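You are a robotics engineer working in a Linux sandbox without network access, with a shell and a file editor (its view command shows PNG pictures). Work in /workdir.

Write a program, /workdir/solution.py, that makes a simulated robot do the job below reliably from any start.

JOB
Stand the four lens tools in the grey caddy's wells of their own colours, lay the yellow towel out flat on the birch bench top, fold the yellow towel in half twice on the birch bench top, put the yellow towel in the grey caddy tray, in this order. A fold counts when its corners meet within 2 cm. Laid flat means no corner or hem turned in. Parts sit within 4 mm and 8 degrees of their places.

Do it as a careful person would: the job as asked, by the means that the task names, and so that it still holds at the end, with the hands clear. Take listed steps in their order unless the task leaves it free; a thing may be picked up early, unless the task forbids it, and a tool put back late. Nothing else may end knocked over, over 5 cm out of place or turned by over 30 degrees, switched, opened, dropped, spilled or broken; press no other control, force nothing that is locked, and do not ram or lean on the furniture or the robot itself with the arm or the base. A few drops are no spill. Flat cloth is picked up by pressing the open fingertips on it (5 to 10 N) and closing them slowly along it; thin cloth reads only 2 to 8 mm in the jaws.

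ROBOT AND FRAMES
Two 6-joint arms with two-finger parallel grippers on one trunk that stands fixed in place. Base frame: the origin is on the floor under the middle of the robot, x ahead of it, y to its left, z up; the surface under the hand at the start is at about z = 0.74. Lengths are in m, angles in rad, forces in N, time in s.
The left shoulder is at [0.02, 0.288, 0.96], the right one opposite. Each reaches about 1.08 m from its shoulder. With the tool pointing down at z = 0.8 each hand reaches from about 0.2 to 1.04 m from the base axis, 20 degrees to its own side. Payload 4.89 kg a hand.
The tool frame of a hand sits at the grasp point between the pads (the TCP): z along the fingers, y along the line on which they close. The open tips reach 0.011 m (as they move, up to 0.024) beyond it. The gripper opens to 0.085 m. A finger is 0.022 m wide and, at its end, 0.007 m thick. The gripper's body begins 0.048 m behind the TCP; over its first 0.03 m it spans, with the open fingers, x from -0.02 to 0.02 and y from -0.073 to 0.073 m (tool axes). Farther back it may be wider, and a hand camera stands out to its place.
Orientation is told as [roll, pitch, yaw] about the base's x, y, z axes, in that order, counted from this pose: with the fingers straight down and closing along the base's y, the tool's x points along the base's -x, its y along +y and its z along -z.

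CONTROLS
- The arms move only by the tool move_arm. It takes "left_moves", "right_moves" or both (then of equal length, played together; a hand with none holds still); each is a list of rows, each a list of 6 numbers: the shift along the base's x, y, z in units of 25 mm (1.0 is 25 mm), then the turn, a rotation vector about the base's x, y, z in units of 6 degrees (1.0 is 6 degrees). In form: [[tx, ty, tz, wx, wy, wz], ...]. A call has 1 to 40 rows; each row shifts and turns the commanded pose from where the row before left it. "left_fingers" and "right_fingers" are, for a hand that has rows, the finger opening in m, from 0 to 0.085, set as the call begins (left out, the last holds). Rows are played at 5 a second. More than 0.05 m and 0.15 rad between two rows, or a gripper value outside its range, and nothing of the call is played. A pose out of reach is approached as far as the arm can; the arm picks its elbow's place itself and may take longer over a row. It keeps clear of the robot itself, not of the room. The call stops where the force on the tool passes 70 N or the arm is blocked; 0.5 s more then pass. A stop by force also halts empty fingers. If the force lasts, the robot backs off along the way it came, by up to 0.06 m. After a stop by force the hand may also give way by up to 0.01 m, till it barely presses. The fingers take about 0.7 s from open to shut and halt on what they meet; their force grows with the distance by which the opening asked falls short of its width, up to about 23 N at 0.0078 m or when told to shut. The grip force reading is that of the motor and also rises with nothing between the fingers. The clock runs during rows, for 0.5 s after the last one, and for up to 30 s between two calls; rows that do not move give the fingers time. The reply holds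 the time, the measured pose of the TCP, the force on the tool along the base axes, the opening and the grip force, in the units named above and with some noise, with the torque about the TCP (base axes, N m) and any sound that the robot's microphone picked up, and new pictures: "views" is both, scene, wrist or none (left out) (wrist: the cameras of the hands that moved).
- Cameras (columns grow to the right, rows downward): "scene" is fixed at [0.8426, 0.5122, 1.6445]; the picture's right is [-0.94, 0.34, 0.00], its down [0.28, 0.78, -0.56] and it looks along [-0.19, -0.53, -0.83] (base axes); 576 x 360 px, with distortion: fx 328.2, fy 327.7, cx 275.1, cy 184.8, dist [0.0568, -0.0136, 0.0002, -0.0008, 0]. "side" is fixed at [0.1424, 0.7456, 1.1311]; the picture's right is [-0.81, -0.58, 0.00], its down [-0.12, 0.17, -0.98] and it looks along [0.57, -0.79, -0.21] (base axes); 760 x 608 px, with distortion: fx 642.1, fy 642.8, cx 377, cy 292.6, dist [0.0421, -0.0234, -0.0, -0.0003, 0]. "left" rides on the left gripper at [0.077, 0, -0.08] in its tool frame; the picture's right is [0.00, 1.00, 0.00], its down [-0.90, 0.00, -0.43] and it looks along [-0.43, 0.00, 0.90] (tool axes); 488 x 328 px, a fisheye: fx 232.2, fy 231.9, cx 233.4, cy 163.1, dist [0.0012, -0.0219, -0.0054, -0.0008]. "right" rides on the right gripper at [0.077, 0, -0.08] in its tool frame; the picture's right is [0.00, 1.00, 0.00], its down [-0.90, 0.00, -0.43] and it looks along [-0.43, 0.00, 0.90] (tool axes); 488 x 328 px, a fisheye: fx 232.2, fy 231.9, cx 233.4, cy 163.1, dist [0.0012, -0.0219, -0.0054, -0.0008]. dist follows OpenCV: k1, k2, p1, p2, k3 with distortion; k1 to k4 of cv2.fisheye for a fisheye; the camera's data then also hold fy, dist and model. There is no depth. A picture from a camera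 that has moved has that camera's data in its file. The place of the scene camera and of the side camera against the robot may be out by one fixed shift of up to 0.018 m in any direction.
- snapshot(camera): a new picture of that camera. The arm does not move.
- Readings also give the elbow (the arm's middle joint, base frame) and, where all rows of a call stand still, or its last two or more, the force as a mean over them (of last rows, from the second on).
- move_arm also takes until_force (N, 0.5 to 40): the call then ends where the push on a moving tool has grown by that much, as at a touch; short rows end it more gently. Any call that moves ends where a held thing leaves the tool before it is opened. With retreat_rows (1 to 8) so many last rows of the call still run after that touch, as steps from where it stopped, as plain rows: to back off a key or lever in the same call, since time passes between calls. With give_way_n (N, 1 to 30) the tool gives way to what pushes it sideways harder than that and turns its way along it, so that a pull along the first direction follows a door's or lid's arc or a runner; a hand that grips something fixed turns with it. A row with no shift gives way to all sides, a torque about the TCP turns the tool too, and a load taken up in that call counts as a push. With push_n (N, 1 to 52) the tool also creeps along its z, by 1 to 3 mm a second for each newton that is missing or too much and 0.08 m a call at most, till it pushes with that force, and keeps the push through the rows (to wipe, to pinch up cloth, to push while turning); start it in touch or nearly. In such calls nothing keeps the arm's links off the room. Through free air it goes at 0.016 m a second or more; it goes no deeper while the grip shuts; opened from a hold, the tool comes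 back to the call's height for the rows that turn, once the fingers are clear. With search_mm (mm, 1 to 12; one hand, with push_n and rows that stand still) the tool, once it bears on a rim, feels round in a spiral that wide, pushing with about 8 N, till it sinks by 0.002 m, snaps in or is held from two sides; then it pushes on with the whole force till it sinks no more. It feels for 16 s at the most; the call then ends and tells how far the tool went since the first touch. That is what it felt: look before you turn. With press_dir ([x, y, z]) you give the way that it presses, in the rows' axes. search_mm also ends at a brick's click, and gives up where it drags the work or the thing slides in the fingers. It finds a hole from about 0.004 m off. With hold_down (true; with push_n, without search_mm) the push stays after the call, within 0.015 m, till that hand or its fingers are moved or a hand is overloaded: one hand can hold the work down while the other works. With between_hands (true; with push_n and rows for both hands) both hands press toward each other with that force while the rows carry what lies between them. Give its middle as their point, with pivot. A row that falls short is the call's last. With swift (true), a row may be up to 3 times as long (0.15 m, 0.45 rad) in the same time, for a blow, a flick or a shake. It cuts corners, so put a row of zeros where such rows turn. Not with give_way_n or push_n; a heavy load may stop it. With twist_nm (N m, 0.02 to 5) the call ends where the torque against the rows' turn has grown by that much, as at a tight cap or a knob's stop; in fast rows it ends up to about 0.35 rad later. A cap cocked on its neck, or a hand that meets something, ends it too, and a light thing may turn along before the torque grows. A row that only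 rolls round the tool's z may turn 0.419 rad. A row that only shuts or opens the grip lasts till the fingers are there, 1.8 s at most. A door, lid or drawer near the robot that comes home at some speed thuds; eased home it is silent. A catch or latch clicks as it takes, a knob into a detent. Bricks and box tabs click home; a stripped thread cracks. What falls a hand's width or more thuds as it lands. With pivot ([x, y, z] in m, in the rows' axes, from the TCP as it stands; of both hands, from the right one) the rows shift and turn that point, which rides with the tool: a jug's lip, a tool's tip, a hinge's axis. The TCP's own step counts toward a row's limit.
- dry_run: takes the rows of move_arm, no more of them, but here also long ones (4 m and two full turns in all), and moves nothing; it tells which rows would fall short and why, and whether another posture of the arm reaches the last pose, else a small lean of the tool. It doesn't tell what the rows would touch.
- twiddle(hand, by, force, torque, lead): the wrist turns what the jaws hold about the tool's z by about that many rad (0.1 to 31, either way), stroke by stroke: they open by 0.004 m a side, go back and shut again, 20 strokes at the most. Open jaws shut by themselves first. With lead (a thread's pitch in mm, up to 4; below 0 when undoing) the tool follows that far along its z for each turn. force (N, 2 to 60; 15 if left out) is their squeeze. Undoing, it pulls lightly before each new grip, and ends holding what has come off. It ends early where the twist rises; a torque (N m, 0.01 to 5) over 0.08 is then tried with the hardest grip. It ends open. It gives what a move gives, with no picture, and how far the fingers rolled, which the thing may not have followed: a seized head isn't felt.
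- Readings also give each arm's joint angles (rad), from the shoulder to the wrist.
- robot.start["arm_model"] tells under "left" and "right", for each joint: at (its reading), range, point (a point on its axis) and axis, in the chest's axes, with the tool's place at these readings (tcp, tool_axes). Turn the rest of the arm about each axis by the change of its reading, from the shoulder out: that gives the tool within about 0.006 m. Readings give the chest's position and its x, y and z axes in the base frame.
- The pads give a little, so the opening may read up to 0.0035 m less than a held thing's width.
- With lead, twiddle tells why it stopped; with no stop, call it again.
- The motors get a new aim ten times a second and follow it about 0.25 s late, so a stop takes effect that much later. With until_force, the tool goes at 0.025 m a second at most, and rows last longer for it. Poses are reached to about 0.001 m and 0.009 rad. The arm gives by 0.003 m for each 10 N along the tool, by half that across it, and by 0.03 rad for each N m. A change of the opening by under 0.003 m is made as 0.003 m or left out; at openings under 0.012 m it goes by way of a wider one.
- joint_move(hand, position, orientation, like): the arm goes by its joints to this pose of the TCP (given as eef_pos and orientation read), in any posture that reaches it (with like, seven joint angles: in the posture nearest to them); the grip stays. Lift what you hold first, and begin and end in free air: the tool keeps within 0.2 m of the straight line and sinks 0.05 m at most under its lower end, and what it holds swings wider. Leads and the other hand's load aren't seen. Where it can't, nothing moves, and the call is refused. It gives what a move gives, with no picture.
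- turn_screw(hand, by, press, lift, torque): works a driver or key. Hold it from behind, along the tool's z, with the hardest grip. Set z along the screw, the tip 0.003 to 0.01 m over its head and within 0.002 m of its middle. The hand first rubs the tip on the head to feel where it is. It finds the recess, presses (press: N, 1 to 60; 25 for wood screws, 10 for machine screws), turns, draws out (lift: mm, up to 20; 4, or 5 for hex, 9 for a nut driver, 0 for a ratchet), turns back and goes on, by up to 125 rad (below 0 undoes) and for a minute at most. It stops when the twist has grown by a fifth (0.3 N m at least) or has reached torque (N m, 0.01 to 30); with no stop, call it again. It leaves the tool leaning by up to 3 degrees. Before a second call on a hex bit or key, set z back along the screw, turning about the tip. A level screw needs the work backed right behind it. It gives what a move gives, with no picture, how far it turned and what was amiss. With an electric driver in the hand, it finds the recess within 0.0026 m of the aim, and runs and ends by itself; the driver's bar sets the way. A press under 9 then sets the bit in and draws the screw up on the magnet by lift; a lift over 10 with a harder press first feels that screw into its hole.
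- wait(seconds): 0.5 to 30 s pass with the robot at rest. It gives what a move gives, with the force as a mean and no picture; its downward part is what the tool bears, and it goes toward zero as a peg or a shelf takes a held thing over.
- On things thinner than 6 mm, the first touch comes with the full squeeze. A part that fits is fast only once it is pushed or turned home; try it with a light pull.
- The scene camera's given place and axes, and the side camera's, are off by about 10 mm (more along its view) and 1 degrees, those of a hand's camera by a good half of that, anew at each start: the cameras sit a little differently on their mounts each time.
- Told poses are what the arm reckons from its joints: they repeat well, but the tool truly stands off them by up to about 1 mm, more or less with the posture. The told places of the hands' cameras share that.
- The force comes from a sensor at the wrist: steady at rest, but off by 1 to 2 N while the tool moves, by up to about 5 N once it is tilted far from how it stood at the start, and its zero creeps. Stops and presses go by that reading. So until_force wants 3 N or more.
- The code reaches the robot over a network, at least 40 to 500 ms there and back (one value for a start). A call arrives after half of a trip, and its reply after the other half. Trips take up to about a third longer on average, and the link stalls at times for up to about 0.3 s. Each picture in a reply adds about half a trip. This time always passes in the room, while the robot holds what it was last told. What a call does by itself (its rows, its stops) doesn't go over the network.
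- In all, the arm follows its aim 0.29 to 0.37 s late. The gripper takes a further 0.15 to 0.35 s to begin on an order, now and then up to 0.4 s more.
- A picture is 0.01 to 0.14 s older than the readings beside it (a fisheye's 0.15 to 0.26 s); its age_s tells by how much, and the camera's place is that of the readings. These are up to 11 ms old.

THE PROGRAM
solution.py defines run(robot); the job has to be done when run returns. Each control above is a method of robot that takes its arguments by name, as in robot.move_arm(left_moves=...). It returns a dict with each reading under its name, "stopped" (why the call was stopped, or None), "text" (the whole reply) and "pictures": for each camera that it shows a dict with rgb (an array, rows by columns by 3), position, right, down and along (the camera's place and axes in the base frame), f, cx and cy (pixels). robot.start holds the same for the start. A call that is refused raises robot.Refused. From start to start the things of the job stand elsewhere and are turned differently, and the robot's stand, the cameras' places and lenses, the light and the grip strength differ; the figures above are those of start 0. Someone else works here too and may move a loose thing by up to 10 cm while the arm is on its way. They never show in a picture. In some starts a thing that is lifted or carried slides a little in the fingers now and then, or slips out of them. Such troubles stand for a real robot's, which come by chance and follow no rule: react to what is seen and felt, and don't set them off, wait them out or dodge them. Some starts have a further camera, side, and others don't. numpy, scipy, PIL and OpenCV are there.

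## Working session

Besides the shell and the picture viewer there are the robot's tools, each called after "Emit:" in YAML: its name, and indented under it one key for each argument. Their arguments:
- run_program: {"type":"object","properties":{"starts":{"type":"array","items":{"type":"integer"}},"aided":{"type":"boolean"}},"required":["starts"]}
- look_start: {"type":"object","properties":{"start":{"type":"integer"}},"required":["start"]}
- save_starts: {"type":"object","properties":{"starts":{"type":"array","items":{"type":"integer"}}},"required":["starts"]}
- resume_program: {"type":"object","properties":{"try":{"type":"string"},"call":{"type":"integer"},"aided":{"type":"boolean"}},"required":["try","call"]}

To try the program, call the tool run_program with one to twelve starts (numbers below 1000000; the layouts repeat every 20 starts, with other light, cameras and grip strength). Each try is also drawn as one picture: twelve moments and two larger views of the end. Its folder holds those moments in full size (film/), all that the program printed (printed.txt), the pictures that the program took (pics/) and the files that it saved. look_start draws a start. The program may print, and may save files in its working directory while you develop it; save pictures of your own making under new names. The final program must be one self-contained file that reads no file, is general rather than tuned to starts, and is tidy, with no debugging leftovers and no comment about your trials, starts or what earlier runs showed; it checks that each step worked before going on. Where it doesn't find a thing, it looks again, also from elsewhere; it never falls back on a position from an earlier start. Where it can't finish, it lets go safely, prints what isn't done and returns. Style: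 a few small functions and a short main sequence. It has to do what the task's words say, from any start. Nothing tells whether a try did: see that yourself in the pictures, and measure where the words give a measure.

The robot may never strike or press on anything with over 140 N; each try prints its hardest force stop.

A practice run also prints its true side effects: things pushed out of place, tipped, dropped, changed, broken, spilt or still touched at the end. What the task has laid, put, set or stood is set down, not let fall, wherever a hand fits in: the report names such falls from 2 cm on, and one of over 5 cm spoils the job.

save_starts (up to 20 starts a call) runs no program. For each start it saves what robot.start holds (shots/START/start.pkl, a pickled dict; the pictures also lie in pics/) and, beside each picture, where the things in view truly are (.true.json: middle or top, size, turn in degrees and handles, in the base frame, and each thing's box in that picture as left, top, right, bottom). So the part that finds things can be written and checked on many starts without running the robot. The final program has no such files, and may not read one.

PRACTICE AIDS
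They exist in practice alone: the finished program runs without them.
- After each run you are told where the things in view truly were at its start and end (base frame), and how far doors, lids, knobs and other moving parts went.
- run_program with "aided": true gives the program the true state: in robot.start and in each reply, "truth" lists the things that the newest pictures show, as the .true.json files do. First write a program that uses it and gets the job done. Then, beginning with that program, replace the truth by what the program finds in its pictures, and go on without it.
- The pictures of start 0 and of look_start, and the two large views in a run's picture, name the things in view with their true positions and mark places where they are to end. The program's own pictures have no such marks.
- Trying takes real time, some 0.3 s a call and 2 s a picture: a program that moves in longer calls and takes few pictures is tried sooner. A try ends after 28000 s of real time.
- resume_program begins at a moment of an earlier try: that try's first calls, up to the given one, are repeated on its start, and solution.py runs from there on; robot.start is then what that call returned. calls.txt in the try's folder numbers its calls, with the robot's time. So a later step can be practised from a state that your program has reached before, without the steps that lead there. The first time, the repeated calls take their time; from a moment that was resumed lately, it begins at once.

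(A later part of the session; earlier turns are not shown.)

```bash
cd /workdir/dev; sed -n 420,640p p4_cloth.py
```

```text
            keep("plan", outline=outline, plans={})  #D
            press_corners(rig, outline)
            pressed = True
        elif placed and smoothed and is_flat(outline):
            keep("plan", outline=outline, plans={})  #D
            return outline
        elif nearly and smoothed < (2 if share > 0.93 and gaps[:2].max() < 0.011 else 1):
            keep("plan", outline=outline, plans={})  #D
            smooth(rig, bench, outline)
            smoothed, pressed = smoothed + 1, False
        elif misses == 3:
            shake_out(rig, view, outline, bench, rng)
            smoothed, misses, pressed = 0, 0, False
        elif regrip(rig, view, outline, bench, shares := shares + [share], rng):
            smoothed, misses, pressed = 0, 0, False
        else:
            misses += 1
    raise GiveUp("the towel could not be laid flat")


# ---------------------------------------------------------------- folding the towel

def is_folded(outline, times, slack=0.05):
    """Whether the outline is that of the towel folded in half so many times, with no layer standing out."""
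    sides = measure(outline)[0]
    dbg("FOLD%d" % times, sides, measure(outline)[1], spread(times), [0], PARAMS)  #D
    return (abs(sides / TOWEL - [0.5, 1 / times] * 2) < [slack, 0.15 if times == 1 else slack + 0.01] * 2).all()


def roughness(view, outline):
    """How strongly loose edges and creases shade the top of the twice folded towel."""
    grid = np.stack(np.meshgrid(*[np.arange(-0.09, 0.09, 0.001)] * 2), axis=-1) + middle(outline)
    shade = np.log(sample(view.rgb, view.project(above(grid, 0.008)))[..., :2].sum(axis=2) + 0.001)
    inside = cv2.fillPoly(np.zeros(shade.shape, np.uint8), [np.int32((outline - grid[0, 0]) / 0.001)], 1)
    relief = abs(cv2.GaussianBlur(shade, (0, 0), 1.5) - cv2.GaussianBlur(shade, (0, 0), 4))
    return np.sort(relief * cv2.erode(inside, np.ones((25, 25))), axis=None)[-300]


def see_fold(rig, xy, times):
    """The towel's outline if it lies near xy neatly folded so many times, else None."""
    view, outline = find_towel(rig, xy, 0.4)
    keep("fold", stage=times, outline=outline, params=dict(PARAMS))  #D
    dbg("REPORT rough", times, roughness(view, outline))  #D
    return outline if is_folded(outline, times) and (times == 1 or roughness(view, outline) < 0.045) else None


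def fold_once(rig, bench, outline):
    """Lift the towel by both ends of its middle line and lay it down doubled, one end out over the bench's edge."""
    corners = quadrangle(outline)
    ends = {"left": corners[[0, 3]].mean(axis=0), "right": corners[[1, 2]].mean(axis=0)}
    across = heading(ends["left"] - ends["right"])
    plans = {h: pinch_at(h, outline, ends[h] - SIDE[h] * 0.018 * direction(across), across,
                         across - 90 + 90 * SIDE[h], 0.045) for h in BOTH}
    pinches = None not in plans.values() and take(rig, plans, follow=False)
    if not pinches:
        return None
    pair = Pair(rig, pinches)
    end = np.array([bench.front + TOWEL / 2 - HEM_OVERHANG - pair.half, bench.spot[1] - 0.13])
    pair.go(pair.start, 0.17, pair.skew, step=0.02)
    for offset, height, skew in (((-0.05, 0.09), 0.17, 0), ((-0.05, 0.09), 0.08, 0), ((-0.02, 0.08), 0.08, -22), ((-0.01, 0.08), 0.08, -45),
                                 ((0, 0.07), 0.075, -68), ((0, 0.05), 0.055, -90), ((0, 0), 0.008, -90)):
        pair.go(end + offset + pair.half * direction(90 + skew), height, skew, -0.28 * skew, step=0.02)
    rig.grip(BOTH, 0.025)
    rig.move({h: [(p + [0, 0, 0.04] - 0.04 * r[:, 2], r)] for h in BOTH for p, r in [rig.pose(h)]}, step=0.025)
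    return see_fold(rig, end + [0.14, 0.06], 1)


def finger_pose(hand, xy, height, slant, opening=0.0, yaw=0):
    """The pose with the fingers one over the other, pointed along yaw by slant, and the lower one's tip over xy."""
    for slant in range(slant, max(slant, 20) + 1, 5):
        rotation = turn([0, 0, 1], yaw) @ turn([0, 1, 0], -slant) @ splayed(-90 * SIDE[hand], 16)
        position = above(xy, height) - rotation @ [0, -SIDE[hand] * opening / 2, 0.024 - 1.8 * opening ** 2]
        if in_reach(hand, position, rotation, 0.785):
            break
    return position, rotation


def take_at_edge(rig, places, slant, overhang):
    """Bring the lower fingers up under cloth that stands out over the bench's edge, and close on its faces."""
    def path(slant, *stations):
        return {h: [finger_pose(h, xy - [short, 0], min(0.015 - opening * np.sin(np.radians(slant)), 0.008), slant, opening)
                    for opening, short in stations] for h, xy in places.items()}

    before, under = (0.085, overhang + 0.008), (0.085, 0)
    rig.move({h: [finger_pose(h, xy - [overhang, 0], 0.09, 15, 0.085)] for h, xy in places.items()}, fingers=0.085)
    slant = next((s for s in range(slant, 35, -4) if rig.can_reach(path(s + 3, before, under, (0, 0.01)))), 35)
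    dbg("REPORT slant", slant)  #D
    rig.move(path(slant, before))
    rig.move(path(slant, under), step=0.01, until_force=5)
    for opening in (0.055, 0.028, 0.0):
        rig.move(path(slant, (opening, 0)), fingers=opening, rest=2 if opening else 4)
    return all(map(rig.holding, places))


def fold_again(rig, bench, outline):
    """Take the doubled towel's near corners by their faces, draw it toward the edge and lay them on its far ones."""
    corners, inset = quadrangle(outline), {h: np.array([0, SIDE[h] * 0.018]) for h in BOTH}
    grips = {h: np.array([bench.front - 0.003, corners[i, 1]]) - inset[h] for h, i in zip(BOTH, (3, 2))}
    if not take_at_edge(rig, grips, 50, HEM_OVERHANG):
        return let_go(rig, BOTH)
    rig.move({h: [finger_pose(h, xy - [0.025, 0], 0.05, 25), finger_pose(h, xy - [0.055, 0], 0.13, 15)] for h, xy in grips.items()},
             step=0.015, rest=2, views="wrist")
    edge, slid = outline[np.linalg.norm(outline - corners[0], axis=1) < 0.08], np.array([-0.125, 0])
    for span in (0.036, 0.008):
        shift = edge_shift(rig.view("left"), edge + slid, span)
        slid += 0 if shift is None else shift
    free = {h: far[0] - grips[h][0] - TOWEL / 2 - 0.004 for h, far in zip(BOTH, corners)}
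    hinges = {h: far + slid - inset[h] - [TOWEL / 2 + 0.004, 0] for h, far in zip(BOTH, corners)}
    dbg("REPORT far", corners[:2] + slid, slid, np.mean(list(free.values())), grips)  #D
    for ahead, height, slant in ((0, 0.93, 0), (0.35, 0.72, -10), (0.65, 0.45, -25), (0.85, 0.26, -40), (1, 0.15, -52)):
        poses = {h: finger_pose(h, hinges[h] + [ahead * free[h], 0], height * free[h], slant) for h in BOTH}
        carry(rig, poses, step=0.015)
    rig.grip(BOTH, 0.022)
    rig.move({h: [(p + [0, SIDE[h] * (0.018 + 0.025), 0], r)] for h, (p, r) in poses.items()}, step=0.012)
    rig.shift(BOTH, [0, 0, 0.06])
    return see_fold(rig, corners[:2].mean(axis=0) + slid - [0.08, 0], 2)


# ---------------------------------------------------------------- putting the towel in the tray

def nudge(rig, hand, xy, stroke, opening):
    """Set the fingertips down at xy and slide them along the stroke, pushing the cloth before them."""
    position, rotation = carry_pose(hand, xy, 0, 0)
    rig.move({hand: [(position + [0, 0, 0.05], rotation)]}, fingers=opening)
    rig.move({hand: [(position - [0, 0, 0.012], rotation)]}, step=0.01, until_force=4)
    rig.shift([hand], [*stroke, 0], step=0.008, **pressing(3))
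    rig.move({hand: [(rig.pose(hand)[0] + [*(-0.01 * unit(stroke)), height], rotation) for height in (0.002, 0.06)]})


def push_to_edge(rig, bench, outline):
    """Push the folded towel from behind until its crease stands out over the bench's edge; return its place there."""
    goal = bench.front + TOWEL / 2 - CREASE_OVERHANG
    for _ in range(3):
        back, crease = quadrangle(outline).reshape(2, 2, 2).mean(axis=1)
        dbg("REPORT push", back[0] - goal, crease[0] - bench.front)  #D
        if back[0] < goal + 0.012:
            return np.array([bench.front - 0.003, crease[1]])
        nudge(rig, "left", back + [0.022, 0], [goal - back[0] - 0.011, 0], 0.07)
        outline = find_towel(rig, np.array([bench.front + 0.04, crease[1]]), 0.36)[1]
    return None


def draw_into_tray(rig, xy, tray, yaw):
    """Draw the towel, held by its crease at xy, over the bench and the rim into the tray and leave it there."""
    left = direction(yaw + 90)
    for place, height, slant, course in ((xy - [0.05, 0], 0.05, 10, 0), (xy + [0.1, 0], 0.055, -15, 0),
                                         ([tray[0] - 0.08, xy[1] - 0.02], 0.055, -15, -30), (tray + 0.21 * left, 0.06, -20, -75),
                                         (tray + 0.1 * left, 0.06, -25, yaw - 90), (tray + 0.02 * left, 0.05, -25, yaw - 90),
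                                         (tray - 0.042 * left, 0.022, -30, yaw - 90)):
        carry(rig, {"right": finger_pose("right", place, height, slant, yaw=course)}, step=0.02)
    rig.grip(["right"], 0.035)
    rig.shift(["right"], -0.08 * rig.pose("right")[1][:, 2], step=0.015)


def see_in_tray(rig, tray, yaw):
    """The towel's outline in the tray's own axes if all of it lies in there, else None."""
    outline = towel_outline(rig.look("right", aim("right", tray, 0.33), fingers=0.085), 0.008)
    keep("fold", stage=3, outline=outline, params=dict(PARAMS))  #D
    if outline is None:
        return None
    outline = (outline - tray) @ np.c_[direction(yaw), direction(yaw + 90)]
    dbg("REPORT tray", outline.min(axis=0), outline.max(axis=0), spread(2))  #D
    return outline if abs(outline).max() < TRAY / 2 + 0.005 else None


def put_in_tray(rig, bench, outline):
    """Take the folded towel by its crease, lay it in the tray and nudge its open end to bring the layers level."""
    inspect_caddy(rig, bench)
    xy, (tray, yaw) = push_to_edge(rig, bench, outline), bench.tray()
    park(rig, "left")
    if xy is None or not take_at_edge(rig, {"right": xy}, 58, CREASE_OVERHANG):
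        return let_go(rig, ["right"])
    draw_into_tray(rig, xy, tray, yaw)
    outline = see_in_tray(rig, tray, yaw)
    if outline is None or not is_folded(outline, 2, 0.08):
        return None
    (far, end), room, left = quadrangle(outline)[0], outline[:, 1].min() + TRAY / 2, direction(yaw + 90)
    start = tray + (far - 0.03) * direction(yaw) + min(end + 0.015, TRAY / 2 - 0.016) * left
    nudge(rig, "right", start, -min(0.022, room + 0.014) * left, 0.0)
    return see_in_tray(rig, tray, yaw)


# ---------------------------------------------------------------- the job

def stow_towel(rig, bench):
    """Spread the towel, fold it twice and put it in the tray; start over where a step spoils it."""
    rng, outline = np.random.default_rng(0), None
    while outline is None:
        outline = spread_towel(rig, bench, rng)
        for step in (fold_once, fold_again, put_in_tray):
            outline = None if outline is None else step(rig, bench, outline)


def retire(rig):
    """Set down whatever is still held and take both hands clear."""
    for hand in BOTH:
        if rig.holding(hand) and rig.state[f"{hand}_gripper_force"] > 8:
            here, rotation = rig.pose(hand)
            rig.move({hand: [(above(here, 0.025), rotation)]}, step=0.005, until_force=4)
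            let_go(rig, [hand], opening=rig.width(hand) + 0.025)
        park(rig, hand)


def run(robot):
    rig, undone = Rig(robot), "the lens tools and the towel"
    try:
        bench = survey(rig)
        stow_tools(rig, bench)
        keep("mounts", mounts=rig.mounts, caddy=bench.caddy)  #D
        undone = "the towel"
        stow_towel(rig, bench)
        undone = "the lens tools"
        inspect_caddy(rig, bench)
        require_tools(bench)
    except (GiveUp, robot.Refused) as trouble:
        print(f"Not done: {undone} ({trouble}).")
        dbg("GIVEUP", trouble)  #D
    retire(rig)
```

```bash
cd /workdir/dev; cat p1_core.py p2_rig.py; cat dbg.py
```

```text
"""Stow four lens tools in the caddy, spread the towel, fold it twice and lay it in the tray."""
import collections
import functools
import itertools

import cv2
import numpy as np
from scipy.optimize import least_squares
from scipy.spatial.transform import Rotation

TABLE = 0.74
DOWN = np.diag([-1.0, 1.0, -1.0])
SIDE = {"left": 1, "right": -1}
BOTH = ("left", "right")
CAMERA = np.array([0.077, 0, -0.08])  # in the tool frame
TRAVEL = 0.16  # height of the TCP at which the fingers pass over everything on the bench
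PATIENCE = 3000  # the robot's time after which the towel is given up

# Profiles are (height, radius) in mm, the first `coloured` points of them in the tool's colour.
Tool = collections.namedtuple("Tool", "name profile coloured grip_height grip_width well_offset well_radius")
TOOLS = {
    "orange": Tool("orange brush", [(0, 10), (48, 10), (53, 6), (60, 5.5), (75, 7.5), (82, 6.5)],
                   3, 0.055, 0.020, -0.088, 14.5),
    "green": Tool("green swab tube", [(0, 13), (65, 13), (66, 13.5), (80, 13.5)], 2, 0.062, 0.027, -0.0362, 17.5),
    "blue": Tool("blue spray bottle", [(0, 16), (62, 16), (72, 9), (82, 9), (83, 6), (95, 6)],
                 3, 0.060, 0.032, 0.084, 20.5),
    "red": Tool("red blower", [(0, 20), (20, 20), (40, 23), (55, 20.5), (66, 15), (75, 7), (77, 5), (112, 2)],
                7, 0.067, 0.046, 0.024, 25),
}
WELL_FLOOR, WELL_RIM = 0.003, 0.0265
TRAY_OFFSET = 0.142  # from the row of wells to the middle of the tray
TRAY, TOWEL = 0.226, 0.312  # side lengths
HEM_OVERHANG, CREASE_OVERHANG = 0.019, 0.042  # how far the folded towel stands out over the bench's edge to be gripped


class GiveUp(Exception):
    """A step cannot be finished."""


def unit(v):
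    return np.asarray(v, float) / max(np.linalg.norm(v), 1e-9)


def turn(axis, degrees):
    return Rotation.from_rotvec(unit(axis) * np.radians(degrees)).as_matrix()


def direction(degrees):
    return np.array([np.cos(np.radians(degrees)), np.sin(np.radians(degrees))])


def wrap(degrees, middle=0):
    return (degrees - middle + 180) % 360 - 180 + middle


def heading(v):
    return np.degrees(np.arctan2(v[1], v[0]))


def above(xy, height):
    return np.insert(np.asarray(xy, float)[..., :2], 2, TABLE + height, axis=-1)


def upright(yaw=0.0):
    return turn([0, 0, 1], yaw) @ DOWN


def yaw_of(rotation):
    return heading([rotation[1, 1], -rotation[0, 1]])


# ---------------------------------------------------------------- cameras

def balanced(rgb):
    """The picture's colours, scaled so that the birch top has its usual tint and a green of 1."""
    rgb = cv2.GaussianBlur(rgb.astype(np.float32), (0, 0), 0.6) + 4
    warm, yellow = np.log(rgb[..., 0] / rgb[..., 1]), np.log(rgb[..., 1] / rgb[..., 2])
    wood = (abs(warm - 0.19) < 0.14) & (abs(yellow - 0.38) < 0.18) & (rgb[..., 1] > 50)
    if wood.sum() < 500:
        return rgb / 160
    tint = np.exp([np.median(warm[wood]) - 0.19, 0, 0.38 - np.median(yellow[wood])])
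    return rgb / (tint * np.median(rgb[..., 1][wood])).astype(np.float32)


def colour_mask(rgb, colour):
    r, g, b = rgb[..., 0], rgb[..., 1], rgb[..., 2]
    tests = {
        "red": lambda: (r > 1.7 * g) & (g - b < 0.25 * (r - b)) & (r - g > 0.1),
        "orange": lambda: (r > 1.5 * g) & (g - b > 0.27 * (r - b)) & (r > 2.7 * b) & (r - g > 0.15),
        "green": lambda: (g > 1.2 * r) & (g > 1.2 * b) & (g - r > 0.05),
        "blue": lambda: (b > 1.3 * r) & (b > 1.12 * g) & (b - r > 0.07),
        "yellow": lambda: (g > 1.9 * b) & (r > g) & (r < 1.4 * g) & (g > 0.15),
        "wood": lambda: (r > 1.08 * g) & (r < 1.4 * g) & (g > 1.25 * b) & (g < 1.9 * b) & (g > 0.3),
    }
    return tests[colour]().astype(np.uint8)


def sample(image, pixels):
    flat = np.asarray(pixels, np.float32).reshape(-1, pixels.shape[-2], 2)
    values = cv2.remap(image, flat, None, cv2.INTER_LINEAR)
    return values.reshape(pixels.shape[:-1] + image.shape[2:])


class View:
    """A hand camera's picture, its told place corrected by the mount's error."""

    def __init__(self, picture, mount):
        self.picture = picture
        told = np.array([picture[k] for k in ("right", "down", "along")], float)
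        self.axes = Rotation.from_rotvec(mount[:3]).as_matrix() @ told
        self.place = np.array(picture["position"], float) + told.T @ mount[3:]
        self.lens = np.array([[picture["f"], 0, picture["cx"]], [0, picture["fy"], picture["cy"]], [0, 0, 1]])
        self.dist = np.array(picture["dist"], float)

    def rgb(self):
        return balanced(self.picture["rgb"])

    def clear(self):
        """Where nothing but wood or the towel shows."""
        mask = colour_mask(self.rgb, "wood") | colour_mask(self.rgb, "yellow")
        return cv2.morphologyEx(mask, cv2.MORPH_CLOSE, np.ones((7, 7)))

    def mask(self, colour):
        return cv2.GaussianBlur(colour_mask(self.rgb, colour).astype(np.float32), (0, 0), 0.6)

    def project(self, points):
        local = (np.asarray(points, float) - self.place) @ self.axes.T
        radial = np.maximum(np.hypot(local[..., 0], local[..., 1]), 1e-9)
        angle = np.arctan2(radial, local[..., 2])
        bent = np.where(angle < 1.2, angle * np.polyval([*self.dist[::-1], 1], angle ** 2), 9)
        return local[..., :2] * (bent / radial)[..., None] * self.lens.diagonal()[:2] + self.lens[:2, 2]

    def rays(self, pixels):
        flat = cv2.fisheye.undistortPoints(np.asarray(pixels, float).reshape(-1, 1, 2), self.lens, self.dist)[:, 0]
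        return np.c_[flat, np.ones(len(flat))] @ self.axes

    def hit(self, pixels, height):
        rays = self.rays(pixels)
        return self.place[:2] + rays[:, :2] * ((TABLE + height - self.place[2]) / rays[:, 2:])

    def blobs(self, colour, height):
        """Where patches of a colour would lie if they were at this height."""
        _, _, stats, centres = cv2.connectedComponentsWithStats(colour_mask(self.rgb, colour))
        centres = centres[1:][stats[1:, 4] >= 20]
        return [xy for xy in (self.hit(centres, height) if len(centres) else [])
                if np.linalg.norm(xy - self.place[:2]) < 1.6 * (self.place[2] - TABLE)]


def silhouette(view, profile, xy):
    """Points on the outline of an upright round thing, and the outward direction at each in the picture."""
    profile = np.array(profile) / 1000
    heights = np.linspace(profile[0, 0], profile[-1, 0], 30)
    radii = np.interp(heights, *profile.T)
    angles = np.linspace(0, 2 * np.pi, 96, endpoint=False)
    outward = np.tile(np.c_[np.cos(angles), np.sin(angles), 0 * angles], (len(heights), 1))
    points = above(xy, 0) + outward * np.repeat(radii, 96)[:, None] + np.outer(np.repeat(heights, 96), [0, 0, 1])
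    rays = points - view.place
    passing = view.place[:2] + rays[:, None, :2] * ((TABLE + heights - view.place[2]) / rays[:, 2:])[..., None]
    free = np.flatnonzero((np.linalg.norm(passing - xy, axis=2) - radii).min(axis=1) > -0.00003)
    free = free[np.unique(np.round(view.project(points[free]) / 2), axis=0, return_index=True)[1]]
    normals = view.project(points[free] + 0.001 * outward[free]) - view.project(points[free])
    return points[free], normals / (np.linalg.norm(normals, axis=1, keepdims=True) + 1e-9)


def slide(view, image, points, normals, span, step, merit):
    """The shift over the bench at which the image differs most between an outline's inside and outside."""
    steps = np.arange(-span, span + step / 2, step)
    shifts = np.array([(x, y, 0) for x in steps for y in steps])
    pixels = view.project(points + shifts[:, None])
    scores = merit(sample(image, pixels - normals) - sample(image, pixels + normals)).mean(axis=1)
    return shifts[scores.argmax(), :2], float(scores.max())


def locate(view, colour, profile, xy, span, coloured=None):
    """A round thing's place near xy, and the share of its coloured outline that shows."""
    points, normals = silhouette(view, coloured or profile, xy)
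    shift, share = slide(view, view.mask(colour), points, 2 * normals, span, 0.0012, lambda d: d)
    image = np.sqrt(view.rgb)
    image -= 0.7 * image.mean(axis=2, keepdims=True)
    for span, step in ((0.003, 0.0005), (0.0006, 0.00015)):
        shift += slide(view, image, *silhouette(view, profile, xy + shift), span, step,
                       lambda d: np.linalg.norm(d, axis=-1) ** 0.5)[0]
    return xy + shift, share


# ---------------------------------------------------------------- arms

def shoulder(hand):
    return np.array([0.06, 0.42 * SIDE[hand], 0.96])


def wrist_joints(hand, position, rotation):
    """The middles of the arm's last three joints, from the hand backward."""
    last = position - 0.242 * rotation[:, 2]
    reach = (last - shoulder(hand))[:2]
    azimuth = heading(reach) + SIDE[hand] * np.degrees(np.arcsin(0.134 / max(np.linalg.norm(reach), 0.135)))
    normal = np.r_[direction(azimuth + 90), 0]
    middle = last - 0.1 * unit(np.cross(rotation[:, 2], normal))
    return [last, middle, middle + SIDE[hand] * 0.134 * normal]


def in_reach(hand, position, rotation, limit=0.805):
    return np.linalg.norm(wrist_joints(hand, position, rotation)[-1] - shoulder(hand)) < limit


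def arms_apart(poses):
    """Whether the two hands, their cameras and their wrists keep clear of each other."""
    left, right = ([p - 0.07 * r[:, 2], p + r @ CAMERA, *wrist_joints(h, p, r)] for h, (p, r) in poses.items())
    return min(np.linalg.norm(a - b) for a in left for b in right) > 0.15


def leaned(hand, position, rotation, outward=None):
    """The pose, with the fingers pointed away from the shoulder as far as reaching it needs."""
    outward = position - shoulder(hand) if outward is None else outward
    for tilt in range(0, 75, 3):
        tilted = turn([outward[1], -outward[0], 0], tilt) @ rotation
        if in_reach(hand, position, tilted):
            break
    return position, tilted


def within_reach(now, paths):
    """The hands' poses in turn, with a leaning one put between two where the straight way is out of reach."""
    for goals in zip(*paths.values()):
        goals = dict(zip(paths, goals))
        halfway = {h: ((now[h][0] + p) / 2, Rotation.from_matrix([now[h][1], r]).mean().as_matrix())
                   for h, (p, r) in goals.items()}
        if not all(in_reach(h, *pose, 0.81) for h, pose in halfway.items()):
            yield {h: leaned(h, *pose) for h, pose in halfway.items()}
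        yield goals
        now = goals


class Rig:
    """The robot, moved by poses in the base frame, and what it last reported."""

    def __init__(self, robot):
        self.robot, self.state = robot, robot.start
        self.mounts = {hand: np.zeros(6) for hand in SIDE}

    def pose(self, hand):
        rotation = Rotation.from_euler("xyz", self.state[f"{hand}_orientation"]).as_matrix() @ DOWN
        return np.array(self.state[f"{hand}_eef_pos"], float), rotation

    def width(self, hand):
        return self.state[f"{hand}_gripper_width"]

    def holding(self, hand):
        return 0.001 < self.width(hand) < 0.05

    def rows(self, paths, step, spin):
        now, rows = {hand: self.pose(hand) for hand in paths}, {hand: [] for hand in paths}
        for goals in within_reach(now, paths):
            shifts = {h: goals[h][0] - now[h][0] for h in paths}
            turns = {h: Rotation.from_matrix(goals[h][1] @ now[h][1].T).as_rotvec(degrees=True) for h in paths}
            count = int(max(max(np.linalg.norm(shifts[h]) / step, np.linalg.norm(turns[h]) / spin) for h in paths)) + 1
            for hand in paths:
                rows[hand] += [np.r_[shifts[hand] / 0.025, turns[hand] / 6] / count] * count
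            now = goals
        return {hand: np.array(rows[hand]).tolist() for hand in paths}

    def play(self, rows, fingers=None, **options):
        if fingers is not None:
            options.update({f"{h}_fingers": float(fingers[h] if isinstance(fingers, dict) else fingers) for h in rows})
        self.state = self.robot.move_arm(**{f"{hand}_moves": rows[hand] for hand in rows}, **options)

    def move(self, paths, step=0.045, spin=8.2, rest=0, views="none", **options):
        """Lead each hand through its list of poses; tell whether all got to the last one."""
        rows = {hand: r + [[0] * 6] * rest for hand, r in self.rows(paths, step, spin).items()}
        count = len(next(iter(rows.values())))
        for first in range(0, count, 40):
            self.play({hand: r[first:first + 40] for hand, r in rows.items()},
                      views=views if first + 40 >= count else "none", **options)
            if self.state["stopped"]:
                return False
        return all(np.linalg.norm(self.pose(hand)[0] - path[-1][0]) < 0.008 for hand, path in paths.items())

    def can_reach(self, paths):
        rows = {f"{hand}_moves": r for hand, r in self.rows(paths, 0.045, 8.2).items()}
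        return "every row is in reach" in self.robot.dry_run(**rows)["text"]

    def shift(self, hands, offset, **options):
        return self.move({hand: [(self.pose(hand)[0] + offset, self.pose(hand)[1])] for hand in hands}, **options)

    def grip(self, hands, opening, rows=1, **options):
        self.play({hand: [[0] * 6] * rows for hand in hands}, fingers=opening, **options)

    def view(self, hand):
        pictures = self.state.get("pictures") or {}
        if hand not in pictures:
            pictures = self.robot.snapshot(camera=hand)["pictures"]
        return View(pictures[hand], self.mounts[hand])

    def look(self, hand, *path, **options):
        self.move({hand: list(path)}, rest=2, views="wrist", **options)
        return self.view(hand)


import pickle as _pickle, time as _time, traceback as _tb
_LOG = []
_F = open("dbg.txt", "w")
def dbg(*a):
    print(*[np.round(x, 4).tolist() if isinstance(x, (np.ndarray, np.floating)) else x for x in a], file=_F, flush=True)
def truth(st, name):
    return next((t for t in st.get("truth") or [] if t["name"] == name), None)
def keep(tag, **kw):
    if "plans" in kw: kw["plans"] = {h: p._asdict() for h, p in kw["plans"].items()}
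    _LOG.append(dict(tag=tag, **kw))
class _Spy:
    def __init__(s, robot):
        _Spy.it = s; s._r = robot; s.start = robot.start; s.Refused = robot.Refused; s.n = 0; s.t0 = _time.time(); s.truth = {}
        s._see(robot.start)
    def _see(s, st):
        for t in st.get("truth") or []: s.truth[t["name"]] = t
    def __getattr__(s, name):
        def call(**kw):
            s.n += 1
            names = {f.name for f in _tb.extract_stack()}
            added = name == "move_arm" and kw.get("views", "none") == "none" and bool(names & WATCH)
            if added: kw["views"] = "wrist"
            st = getattr(s._r, name)(**kw); s._see(st)
            if "t" in st:
                hs = [h for h in SIDE if h + "_moves" in kw]
                opts = {k: (round(v, 4) if isinstance(v, float) else v) for k, v in kw.items() if not k.endswith("_moves") and v != "none"}
                extra = [l[:110] for l in st["text"].split("\n") if not l.startswith(("left_", "right_", "chest", "t:")) and "allow a turn" not in l]
                dbg("#%d t=%.1f r=%.0f" % (s.n, st["t"], _time.time() - s.t0), len(kw.get(hs[0] + "_moves")) if hs else name, *["%s %s %s F%s w%.4f/%.0f" % (h[0].upper(), st[h + "_eef_pos"], np.degrees(st[h + "_orientation"]).round().astype(int).tolist(), st[h + "_ft_force"], st[h + "_gripper_width"], st[h + "_gripper_force"]) for h in hs], opts, *extra)
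            if st.get("pictures"):
                _LOG.append(dict(tag="pic", n=s.n, st=st))
                t = truth(st, "yellow towel")
                if t and getattr(s, "last", None) != t["own_corners"]:
                    s.last = t["own_corners"]; dbg("      towel", t["own_corners"], t["top_z"], t["lies_open"])
            return dict(st, pictures={}) if added else st
        return call
_run = run
def run(robot):
    try:
        _run(_Spy(robot))
    except Exception:
        dbg(_tb.format_exc()); raise
    finally:
        _pickle.dump(_LOG, open("log.pkl", "wb"))
```

```bash
cd /workdir/dev; cat rounds.py; cat st.py; python3 st.py 053 | cut -c1-260; ls ../runs | tail -14
```

```text
import sys,pickle,glob; sys.path.insert(0,'..')
from mont import *
dbg=print; keep=lambda *a,**k:None
exec(''.join(open(f).read() for f in 'p1_core.py p2_rig.py p3_tools.py p4_cloth.py'.split()))
def topdown(v,c,half=0.26,res=0.002,z=0.003):
    a=np.arange(half,-half,-res); X,Y=np.meshgrid(c[0]+a,c[1]+a,indexing='ij')
    im=sample(np.ascontiguousarray(v.picture['rgb'][...,::-1]),v.project(np.dstack([X,Y,np.full(X.shape,TABLE+z)]))).copy()
    f=lambda p:(int(round((c[1]+half-p[1])/res)),int(round((c[0]+half-p[0])/res)))
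    return im,f
def towel(st): return next((t for t in st.get('truth') or [] if t['name']=='yellow towel'),None)
def panels(run,half=0.23,res=0.002):
    L=pickle.load(open(run+'/log.pkl','rb')); out=[]; lab=[]; last=None
    m=[e for e in L if e['tag']=='mounts'][0]
    for e in L:
        if e['tag']=='pic' and 'left' in e['st']['pictures']: last=e
        if e['tag']=='plan':
            v=View(last['st']['pictures']['left'],m['mounts']['left']); o=e['outline']
            im,f=topdown(v,(o.max(0)+o.min(0))/2,half,res)
            t=towel(last['st'])
            if t:
                for k,p in enumerate(t['own_corners']): cv2.circle(im,f(p),3,(0,0,255),1)
            for h,p in e['plans'].items():
                d=(p['rotation']@[0,p['opening']/2,0])[:2]; cv2.line(im,f(p['xy']-d),f(p['xy']+d),(255,0,0) if h=='left' else (0,140,0),2)
            out.append(im); lab.append('%s #%d %.2f/%.2f'%(run.split('start')[-1],last['n'],cover(o),t['lies_open'] if t else 0))
    return out,lab
if __name__=='__main__':
    runs=sorted(glob.glob('../runs/%s_start*'%sys.argv[1]),key=lambda r:int(r.split('start')[-1].split('_')[0]))
    if len(sys.argv)>2: runs=[r for r in runs if r.split('start')[-1] in sys.argv[2].split(',')]
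    P=[panels(r) for r in runs]; P=[p for p in P if p[0]]; n=min(int(sys.argv[4]) if len(sys.argv)>4 else 10,max(len(p[0]) for p in P)); ims=[];labs=[]
    for o,l in P:
        pad=(-len(o))%n; ims+=o+[np.zeros((9,9,3),np.uint8)]*pad; labs+=l+['']*pad
    mont(ims,'/tmp/a.png',n,float(sys.argv[3]) if len(sys.argv)>3 else 0.85,labs)
import sys,glob,re,ast
keys=sys.argv[2].split(',') if len(sys.argv)>2 else []
for d in sorted(glob.glob('../runs/%s_start*'%sys.argv[1]),key=lambda r:int(r.split('start')[-1])):
    out=''; t=0
    for l in open(d+'/dbg.txt'):
        if l.startswith('#'): t=l.split()[1][2:-2]
        mm=lambda s:' '.join('%d'%round(1000*x) for x in ast.literal_eval(s))
        P=ast.literal_eval(l[l.index('{'):]) if l.startswith(('FOLD','TRAY')) and '{' in l else {}
        if l.startswith('pick'): out+=' '+l.split()[1][0]
        elif l.startswith('   touch'): out+='.'
        elif l.startswith('   feet'): out+=' feet(%s)'%mm(l[8:].replace('nan','9'))
        elif l.startswith('ROUND'): out+=' %s%s'%(l.split()[2],'*' if 'True' in l else '')
        elif l.startswith('   way'): out+=' D'
        elif l.startswith('PINCH') and 'w0.000' in l: out+=' miss'
        elif l.startswith(('FOLD','TRAY')):
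            a=re.findall(r'\[[^\[\]]*\]',l.split('{')[0]); tr=re.search(r"\('TRUE'.*?\)",l)
            out+='\n     %s t=%s sides %s gaps %s %s %s %s\n    '%(l.split()[0],t,mm(a[0]),mm(a[1]),tr[0][9:-1] if tr else None,mm(a[-1]),{k:P[k] for k in keys if k[-1]==l[4:5].replace(' ','3')})
        elif l.startswith('REPORT tray'): out+=' '+l.strip()[7:]
        elif l.startswith('lying'): out+=' LYING' if 'None' not in l else ' notlying'
        elif l.startswith(('GIVE','Trace')): out+=' '+l.strip()
    print(d.split('start')[-1]+':',re.sub(r'\n\s*\n','\n',out).rstrip())
132:  o. g. b. r... feet(3 2 3 0) 0.24 D 0.33 D 0.69 D 0.82 1.01*
     FOLD1 t=318 sides 159 318 160 311 gaps 3 1 3 5 [9, 22], 0.753 0 {}
     FOLD2 t=349 sides 161 160 159 160 gaps 4 4 2 3 [4, 5, 5, 6, 8, 10], 0.757 0 {}
     feet(2 3 3 0) tray [-0.086, -0.0796] [0.0791, 0.0872] ('TRUE', [8, 11, 13, 14, 19, 26], 0.77)
     FOLD2 t=400 sides 166 155 156 160 gaps 7 4 2 2 [8, 11, 13, 14, 19, 26], 0.77 0 {}
     tray [-0.0849, -0.0812] [0.079, 0.0807] ('TRUE', [8, 9, 10, 12, 16, 20], 0.77) feet(3 3 2 0)
134:  o. g. b. r. feet(1 3 3 1) 0.30 D 0.52 D 0.67 miss D 0.73 0.96 D 0.85 1.02* 1.02*
     FOLD1 t=392 sides 159 309 161 316 gaps 3 2 4 6 [4, 7], 0.752 0 {}
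     FOLD2 t=422 sides 162 158 161 156 gaps 4 4 3 3 [3, 5, 6, 7, 8, 9], 0.756 0 {}
     feet(1 3 3 1) tray [-0.0854, -0.0918] [0.0778, 0.0718] ('TRUE', [6, 7, 7, 9, 9, 13], 0.767)
     FOLD2 t=473 sides 155 157 154 160 gaps 5 1 2 8 [6, 7, 7, 9, 9, 13], 0.767 0 {}
     tray [-0.0861, -0.0938] [0.0805, 0.0704] ('TRUE', [4, 6, 7, 8, 10, 11], 0.766) feet(2 3 3 1)
139:  o. b. r. g... feet(1 2 3 1) 0.26 D 0.54 D 0.51 D 0.46 D 0.42 D 0.40 D 0.37 D 0.39 D 0.42 D 0.77 0.97 1.00 D 0.82 1.01 1.02 1.01 1.02 miss D 0.83 1.01 1.02 D GIVEUP the towel could not be laid flat
141:  o. g... b. r. feet(1 3 3 1) 0.26 D 0.61 D 0.68 miss D 0.48 miss D 0.84 1.02*
     FOLD1 t=378 sides 160 313 158 314 gaps 3 1 6 7 [7, 8], 0.752 0 {}
     FOLD2 t=409 sides 161 158 160 156 gaps 3 1 3 3 [3, 5, 5, 7, 7, 11], 0.755 0 {}
     feet(1 3 3 1) tray [-0.0824, -0.0883] [0.0822, 0.0716] ('TRUE', [2, 7, 7, 8, 10, 15], 0.766)
     FOLD2 t=461 sides 156 159 152 156 gaps 4 1 1 6 [2, 7, 7, 8, 10, 15], 0.766 0 {}
     tray [-0.0822, -0.0902] [0.0821, 0.068] ('TRUE', [2, 5, 5, 7, 9, 11], 0.766) feet(1 3 3 1)
144:  o... g. b... r. feet(1 4 2 0) 0.28 D 0.67 D 0.86 1.00 1.01 miss D 0.77 0.98 1.00 D 0.86 1.00 0.99*
     FOLD1 t=606 sides 156 313 162 315 gaps 8 3 4 8 [22, 29], 0.757 0 {}
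     FOLD2 t=643 sides 161 160 160 158 gaps 8 5 3 4 [4, 17, 20, 23, 26, 28], 0.763 0 {}
     feet(1 4 2 1) tray [-0.0849, -0.0945] [0.0855, 0.0715] ('TRUE', [7, 9, 14, 26, 27, 28], 0.766)
     FOLD2 t=702 sides 155 160 153 159 gaps 9 2 1 7 [7, 9, 14, 26, 27, 28], 0.766 0 {}
     tray [-0.0838, -0.0974] [0.087, 0.0697] ('TRUE', [5, 11, 14, 16, 26, 26], 0.766) feet(1 4 2 0)
146:  o. b. r. g. feet(1 2 2 0) 0.27 D 0.34 D 0.42 D 0.66 D 0.85 1.02*
     FOLD1 t=339 sides 159 320 159 317 gaps 4 3 3 4 [11, 18], 0.755 0 {}
     FOLD2 t=369 sides 161 161 160 162 gaps 5 2 3 1 [7, 10, 13, 14, 17, 18], 0.757 0 {}
     feet(0 1 2 1) tray [-0.0844, -0.0947] [0.0786, 0.065] ('TRUE', [5, 5, 7, 10, 14, 16], 0.764)
     FOLD2 t=417 sides 157 155 156 159 gaps 8 1 0 6 [5, 5, 7, 10, 14, 16], 0.764 0 {}
     tray [-0.0844, -0.0986] [0.0787, 0.061] ('TRUE', [4, 6, 6, 7, 12, 12], 0.763) feet(0 1 1 1)
148:  o... b. r. g. feet(0 1 2 1) 0.24 D 0.56 D 0.61 D 0.58 D 0.49 D 0.53 D 0.42 D 0.41 D 0.45 D 0.43 D 0.38 D 0.23 D 0.24 D 0.38 D 0.28 D 0.36 D 0.38 D 0.40 D 0.44 D 0.32 D 0.35 D GIVEUP the towel could not be laid flat
157:  o. g. b. r. feet(2 3 2 1) 0.31 D 0.56 D 0.65 D 0.85 1.02* 1.02*
     FOLD1 t=344 sides 159 310 160 312 gaps 2 0 2 4 [12, 25], 0.755 0 {}
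     FOLD2 t=376 sides 162 160 161 162 gaps 4 2 4 4 [4, 7, 7, 10, 11, 12], 0.758 0 {}
     feet(2 3 2 1) tray [-0.1117, -0.0747] [0.0814, 0.1152] ('TRUE', [15, 19, 28, 29, 44, 56], 0.782)
     FOLD2 t=431 sides 179 157 152 156 gaps 10 12 5 5 [15, 19, 28, 29, 44, 56], 0.782 0 {}
     tray [-0.1116, -0.0846] [0.0812, 0.1058] ('TRUE', [8, 11, 19, 29, 36, 47], 0.771) feet(1 2 2 1)
158:  o. g. b. r. feet(-1 4 3 1) 0.31 D 0.42 D 0.36 D 0.26 D 0.28 D 0.28 D 0.20 D 0.38 miss D 0.30 D 0.37 D 0.69 D 0.67 miss D 0.63 D 0.70 miss D 0.70 miss D 0.68 D 0.40 D 0.45 0.58 GIVEUP the towel could not be laid flat
162:  o. g. b. r. feet(1 2 2 1) 0.26 D 0.53 D 0.80 1.01 1.01 miss D 0.84 1.01* 1.02*
     FOLD1 t=415 sides 159 313 159 315 gaps 3 1 6 4 [5, 17], 0.755 0 {}
     FOLD2 t=450 sides 162 159 160 156 gaps 2 4 2 2 [3, 3, 6, 7, 8, 11], 0.755 0 {}
     feet(2 2 1 2) tray [-0.0905, -0.0873] [0.0797, 0.0814] ('TRUE', [8, 9, 24, 32, 32, 41], 0.773)
     FOLD2 t=508 sides 170 159 137 157 gaps 6 8 2 3 [8, 9, 24, 32, 32, 41], 0.773 0 {}
     tray [-0.0904, -0.0884] [0.0801, 0.079] ('TRUE', [9, 14, 17, 25, 29, 37], 0.773) feet(2 2 2 1)
167:  o... g. b... r. feet(0 3 2 0) 0.28 D 0.51 D 0.76 1.01*
     FOLD1 t=286 sides 158 310 159 311 gaps 3 1 4 6 [6, 8], 0.755 0 {}
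     FOLD2 t=316 sides 160 161 160 162 gaps 2 2 3 3 [4, 7, 7, 8, 9, 11], 0.755 0 {}
     feet(1 2 2 1) tray [-0.0878, -0.0804] [0.0769, 0.0859] ('TRUE', [5, 8, 10, 12, 20, 22], 0.767)
     FOLD2 t=367 sides 164 154 158 158 gaps 5 3 1 3 [5, 8, 10, 12, 20, 22], 0.767 0 {}
     tray [-0.0865, -0.0829] [0.0767, 0.0804] ('TRUE', [3, 7, 9, 12, 12, 18], 0.766) feet(1 3 2 1)
169:  o. g. b. r. feet(1 4 2 1) 0.28 0.23 D 0.26 D 0.25 D 0.28 D 0.36 D 0.45 D 0.46 D 0.52 D 0.45 D 0.35 D 0.37 D 0.36 D 0.40 D 0.39 D 0.38 D 0.40 D 0.42 D 0.40 D 0.55 D 0.68 miss D GIVEUP the towel could not be laid flat
051_start56
052_start56
053_start132
053_start134
053_start139
053_start141
053_start144
053_start146
053_start148
053_start157
053_start158
053_start162
053_start167
053_start169
```

```bash
cd /workdir/dev; diff old/v16/p4_cloth.py p4_cloth.py | head -220; ls old
```

```text
125c125,129
< Pinch = collections.namedtuple("Pinch", "cost xy rotation outward opening force edge splay")
---
> Pinch = collections.namedtuple("Pinch", "cost xy rotation outward opening edge")
> 
> 
> def pressing(force):
>     return dict(push_n=force, press_dir=[0, 0, -1])
138,140c142,144
< def level_grip(hand, xy, yaw, splay=0):
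<     """The turn of the hand, nearest that splay, that reaches xy with both fingertips on the bench, or None."""
<     for lean in sorted(range(-32, 33, 4), key=lambda lean: abs(lean - splay)):
---
> def level_grip(hand, xy, yaw):
>     """The most upright turn of the hand that reaches xy with both fingertips on the bench, or None."""
>     for lean in sorted(range(-32, 33, 4), key=abs):
146,147c150,151
< def carry_pose(hand, xy, height, yaw, outward=None, splay=0):
<     rotation = level_grip(hand, xy, yaw, splay) if height < 0.05 else None
---
> def carry_pose(hand, xy, height, yaw, outward=None):
>     rotation = level_grip(hand, xy, yaw) if height < 0.05 else None
149c153
<         rotation = leaned(hand, above(xy, height + 0.03), splayed(yaw, splay), outward)[1]
---
>         rotation = leaned(hand, above(xy, height + 0.03), upright(yaw), outward)[1]
153c157
< def pinch_at(hand, outline, xy, yaw, outward, opening, force=7, splay=0):
---
> def pinch_at(hand, outline, xy, yaw, outward, opening):
155c159
<     rotation, distances = level_grip(hand, xy, yaw, splay), np.linalg.norm(outline - xy, axis=1)
---
>     rotation, distances = level_grip(hand, xy, yaw), np.linalg.norm(outline - xy, axis=1)
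159c163
<     return Pinch(cost, xy, rotation, outward, opening, force, outline[distances < distances.min() + 0.048], splay)
---
>     return Pinch(cost, xy, rotation, outward, opening, outline[distances < distances.min() + 0.048])
172,173c176,177
<         xy = vertex.xy - (P("along") + vertex.missing) * direction(outward) - sense * P("inset") * direction(outward - 90)
<         pinch = pinch_at(hand, outline, xy, wrap(outward + flip), outward, P("opening"))
---
>         xy = vertex.xy - (0.025 + vertex.missing) * direction(outward) - sense * 0.012 * direction(outward - 90)
>         pinch = pinch_at(hand, outline, xy, wrap(outward + flip), outward, 0.056)
192c196
< def squeeze(rig, plans, again):
---
> def squeeze(rig, plans):
194,204c198,202
<     hands, press = list(plans), dict(rows=3, push_n=max(p.force for p in plans.values()), press_dir=[0, 0, -1])
<     settle = dict(press, rows=7)
<     rig.move({h: [tip_pose(p.xy, 0.006, p.rotation)] for h, p in plans.items()}, step=0.01, until_force=12, views="wrist")
<     if again:
<         rig.grip(hands, None, **settle)
<         rig.grip(hands, P("mid"), **press)
<         rig.shift(hands, [0, 0, 0.008], views="wrist")
<         rig.grip(hands, again, views="wrist")
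<     rig.grip(hands, None, **settle)
<     rig.grip(hands, PARAMS.get("shut", 0.0), **press)
<     rig.shift(hands, [0, 0, 0.012], step=0.012, views="wrist")
---
>     hands = list(plans)
>     rig.move({h: [tip_pose(p.xy, 0.006, p.rotation)] for h, p in plans.items()}, step=0.01, until_force=12)
>     rig.grip(hands, None, rows=7, **pressing(7))
>     rig.grip(hands, 0.0, rows=3, **pressing(7))
>     rig.shift(hands, [0, 0, 0.012], step=0.012)
208c206
< def take(rig, plans, follow=True, again=None):
---
> def take(rig, plans, follow=True):
221c219
<         missed = squeeze(rig, plans, again)
---
>         missed = squeeze(rig, plans)
241c239
<         rig.move({h: [(rig.pose(h)[0] + [*strokes[h], 0], rig.pose(h)[1])] for h in hands}, step=0.01, fingers=opening, views="wrist", **options)
---
>         rig.move({h: [(rig.pose(h)[0] + [*strokes[h], 0], rig.pose(h)[1])] for h in hands}, step=0.01, fingers=opening, **options)
244c242
<     rig.move({h: [leaned(h, above(rig.pose(h)[0], max(TRAVEL, rig.pose(h)[0][2] - TABLE)), rig.pose(h)[1])] for h in hands}, views="wrist")
---
>     rig.move({h: [leaned(h, above(rig.pose(h)[0], max(TRAVEL, rig.pose(h)[0][2] - TABLE)), rig.pose(h)[1])] for h in hands})
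251,252c249
<         self.rig, self.pinches = rig, pinches
<         chord = pinches["left"].xy - pinches["right"].xy
---
>         self.rig, chord = rig, pinches["left"].xy - pinches["right"].xy
258,259c255,256
<         poses = {h: carry_pose(h, xy + SIDE[h] * self.half * direction(90 + skew), height,
<                                self.yaws[h] + skew, [1, 0], p.splay) for h, p in self.pinches.items()}
---
>         across = direction(90 + skew)
>         poses = {h: carry_pose(h, xy + SIDE[h] * self.half * across, height, yaw + skew, [1, 0]) for h, yaw in self.yaws.items()}
261c258
<             poses["right"] = tip_pose(xy - self.half * direction(90 + skew), height, turn([*direction(90 + skew), 0], lean) @ upright(self.yaws["right"] + skew))
---
>             poses["right"] = tip_pose(xy - self.half * across, height, turn([*across, 0], lean) @ upright(self.yaws["right"] + skew))
272c269
<                       step=0.005, until_force=3, views="both")
---
>                       step=0.005, until_force=3)
278,279c275,276
< def choose_pair(view, outline, bench, whim):
<     """A pinch for each hand at the two vertices most like the ends of one hem, best on the far side."""
---
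> def choose_pair(view, outline, bench, whim, sideways):
>     """A pinch for each hand at the two vertices most like the ends of one hem: the far one, or one at the side."""
289c286,287
<             cost = costs[i] + costs[j] + fullness * abs(length - TOWEL) + 0.6 * min(aside.max(), -aside.min()) + 0.0002 * abs(skew)
---
>             cost = costs[i] + costs[j] + fullness * abs(length - TOWEL) + 0.6 * min(aside.max(), -aside.min())
>             cost += abs(skew) * (-0.002 if sideways else 0.0002)
311c309
<     """Bring the towel to the work spot with one hand, by a tip of it or else by its middle."""
---
>     """Bring the towel to the work spot with one hand, by a tip of it or else by its middle; tell if it was lifted."""
325c323
<     if take(rig, {hand: way}):
---
>     if pinches := take(rig, {hand: way}):
326a325
>     return bool(pinches)
329,330c328,329
< def drape(rig, pair, spot):
<     """Lift the towel by two points, draw it taut and lay it down toward the robot."""
---
> def drape(rig, pair, spot, share):
>     """Lift the towel by two points, draw it taut and lay it down toward the robot, the less far the more it is bunched."""
334,335c333,335
<         far = spot + [next((x for x in np.arange(0.23, 0, -0.01)
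<                             if all(r[2, 2] < -0.52 for _, r in pair.poses(spot + [x, 0], 0.33).values())), 0), 0]
---
>         run_up = next((x for x in np.arange(0.23, 0, -0.01)
>                        if all(r[2, 2] < -0.52 for _, r in pair.poses(spot + [x, 0], 0.33).values())), 0)
>         far, low = spot + [run_up, 0], np.interp(run_up, [0.17, 0.23], [0.32, 0.27])
337,338c337,338
<         if all(map(rig.holding, BOTH)) and pair.go(far, 0.33, rest=2) and pair.go(far, P("low")):
<             end = spot - [0.15 if pair.half < 0.17 else 0.08, 0]
---
>         if all(map(rig.holding, BOTH)) and pair.go(far, 0.33, rest=2) and pair.go(far, low):
>             end = spot - [np.interp(share, [0.4, 0.7], [0.06, 0.13]) if pair.half < 0.17 else 0.05, 0]
340,341c340,341
<             pair.go(end, P("height"), step=0.02, views="wrist")
<             return let_go(rig, BOTH, {h: [-P("wipe"), 0.01 * SIDE[h]] for h in BOTH}, P("release"))
---
>             pair.go(end, 0.004, step=0.02)
>             return let_go(rig, BOTH, {h: [-0.02, 0.01 * SIDE[h]] for h in BOTH}, 0.06)
351,356c351,355
<     press = dict(push_n=P("drag"), press_dir=[0, 0, -1])
<     rig.move({h: [tip_pose(starts[h], 0.05, turns[h])] for h in BOTH}, fingers=P("pad"))
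<     rig.move({h: [tip_pose(starts[h], 0.005, turns[h])] for h in BOTH}, step=0.012, until_force=12, views="wrist")
<     rig.grip(BOTH, None, rows=3, **press)
<     rig.move({h: [(rig.pose(h)[0] + [*(ends[h] - starts[h]), 0], turns[h])] for h in BOTH}, step=0.012, views="wrist", **press)
<     rig.shift(BOTH, [0, 0, 0.08], step=0.02, views="wrist")
---
>     rig.move({h: [tip_pose(starts[h], 0.05, turns[h])] for h in BOTH}, fingers=0.02)
>     rig.move({h: [tip_pose(starts[h], 0.005, turns[h])] for h in BOTH}, step=0.012, until_force=12)
>     rig.grip(BOTH, None, rows=3, **pressing(5))
>     rig.move({h: [(rig.pose(h)[0] + [*(ends[h] - starts[h]), 0], turns[h])] for h in BOTH}, step=0.012, **pressing(5))
>     rig.shift(BOTH, [0, 0, 0.08], step=0.02)
374c373
<     half = (starts["left"] - starts["right"])[1] / 2 + P("spread")
---
>     half = (starts["left"] - starts["right"])[1] / 2 + 0.005
391c390
<             rig.grip([hand], None, rows=3, push_n=6, press_dir=[0, 0, -1])
---
>             rig.grip([hand], None, rows=3, **pressing(6))
394a394,406
> def regrip(rig, view, outline, bench, shares, rng):
>     """Drape the towel anew, by other corners if the shares that it covered before show no gain; tell if it was lifted."""
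>     share, stuck = shares[-1], shares[-1] < max(shares[-5:-2]) + 0.05
>     sideways = 0.55 < share < min(shares[-2] + 0.05, 0.76) and rng.random() < 0.8
>     plans = choose_pair(view, outline, bench, lambda: (0.08 if stuck else 0.015) * rng.random(), sideways)
>     if plans is None:
>         return shake_out(rig, view, outline, bench, rng)
>     keep("plan", outline=outline, plans=plans)  #D
>     if pinches := take(rig, plans):
>         drape(rig, Pair(rig, pinches), bench.spot, share)
>     return bool(pinches)
> 
> 
397,399c409,410
<     smoothed, misses, pressed, covers = 0, 0, False, [0, 0]
<     for _ in range(ROUNDS):
<         shuffle_params()  #D
---
>     smoothed, misses, pressed, shares = 0, 0, False, [0, 0]
>     while rig.state["t"] < PATIENCE:
403c414,415
<         dbg("ROUND cover %.2f" % cover(outline), is_flat(outline), *measure(outline), bench.spot - bench.caddy[:2], PARAMS)  #D
---
>         share, (sides, gaps) = cover(outline), measure(outline)
>         dbg("ROUND cover %.2f" % share, is_flat(outline), sides, gaps, bench.spot - bench.caddy[:2], PARAMS)  #D
405,407c417,419
<         placed = np.linalg.norm(middle(outline) - bench.spot) < 0.07
<         sides, gaps = measure(outline)
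<         if placed and smoothed and not pressed and cover(outline) > 0.96 and gaps.max() > 0.0065:
---
>         placed = (abs(middle(outline) - bench.spot) < [0.12, 0.07]).all()
>         nearly = placed and share > 0.72 and 0.88 < sides[0] / TOWEL < 1.1
>         if placed and smoothed and not pressed and share > 0.96 and gaps.max() > 0.0065:
411,412c423
<             continue
<         if is_flat(outline) and placed and smoothed:
---
>         elif placed and smoothed and is_flat(outline):
415,418c426
<         pressed = False
<         check_time(rig)  #D
<         nearly = cover(outline) > 0.65 and sides[0] > 0.85 * TOWEL
<         if placed and nearly and smoothed < (2 if gaps[:2].max() < 0.011 else 1):
---
>         elif nearly and smoothed < (2 if share > 0.93 and gaps[:2].max() < 0.011 else 1):
421,426c429,430
<             smoothed += 1
<             continue
<         covers.append(cover(outline))
<         stuck = covers[-1] < max(covers[:-2]) + 0.05
<         plans = choose_pair(view, outline, bench, lambda: (0.08 if stuck else 0.015) * rng.random()) if misses < 3 else None
e8.py
p1_core.py
p2_rig.py
p3_tools.py
p4_cloth.py
p4_sym2.py
p4_twoway.py
v10
v11
v12
v13
v14
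v15
v16
v8
v9
```

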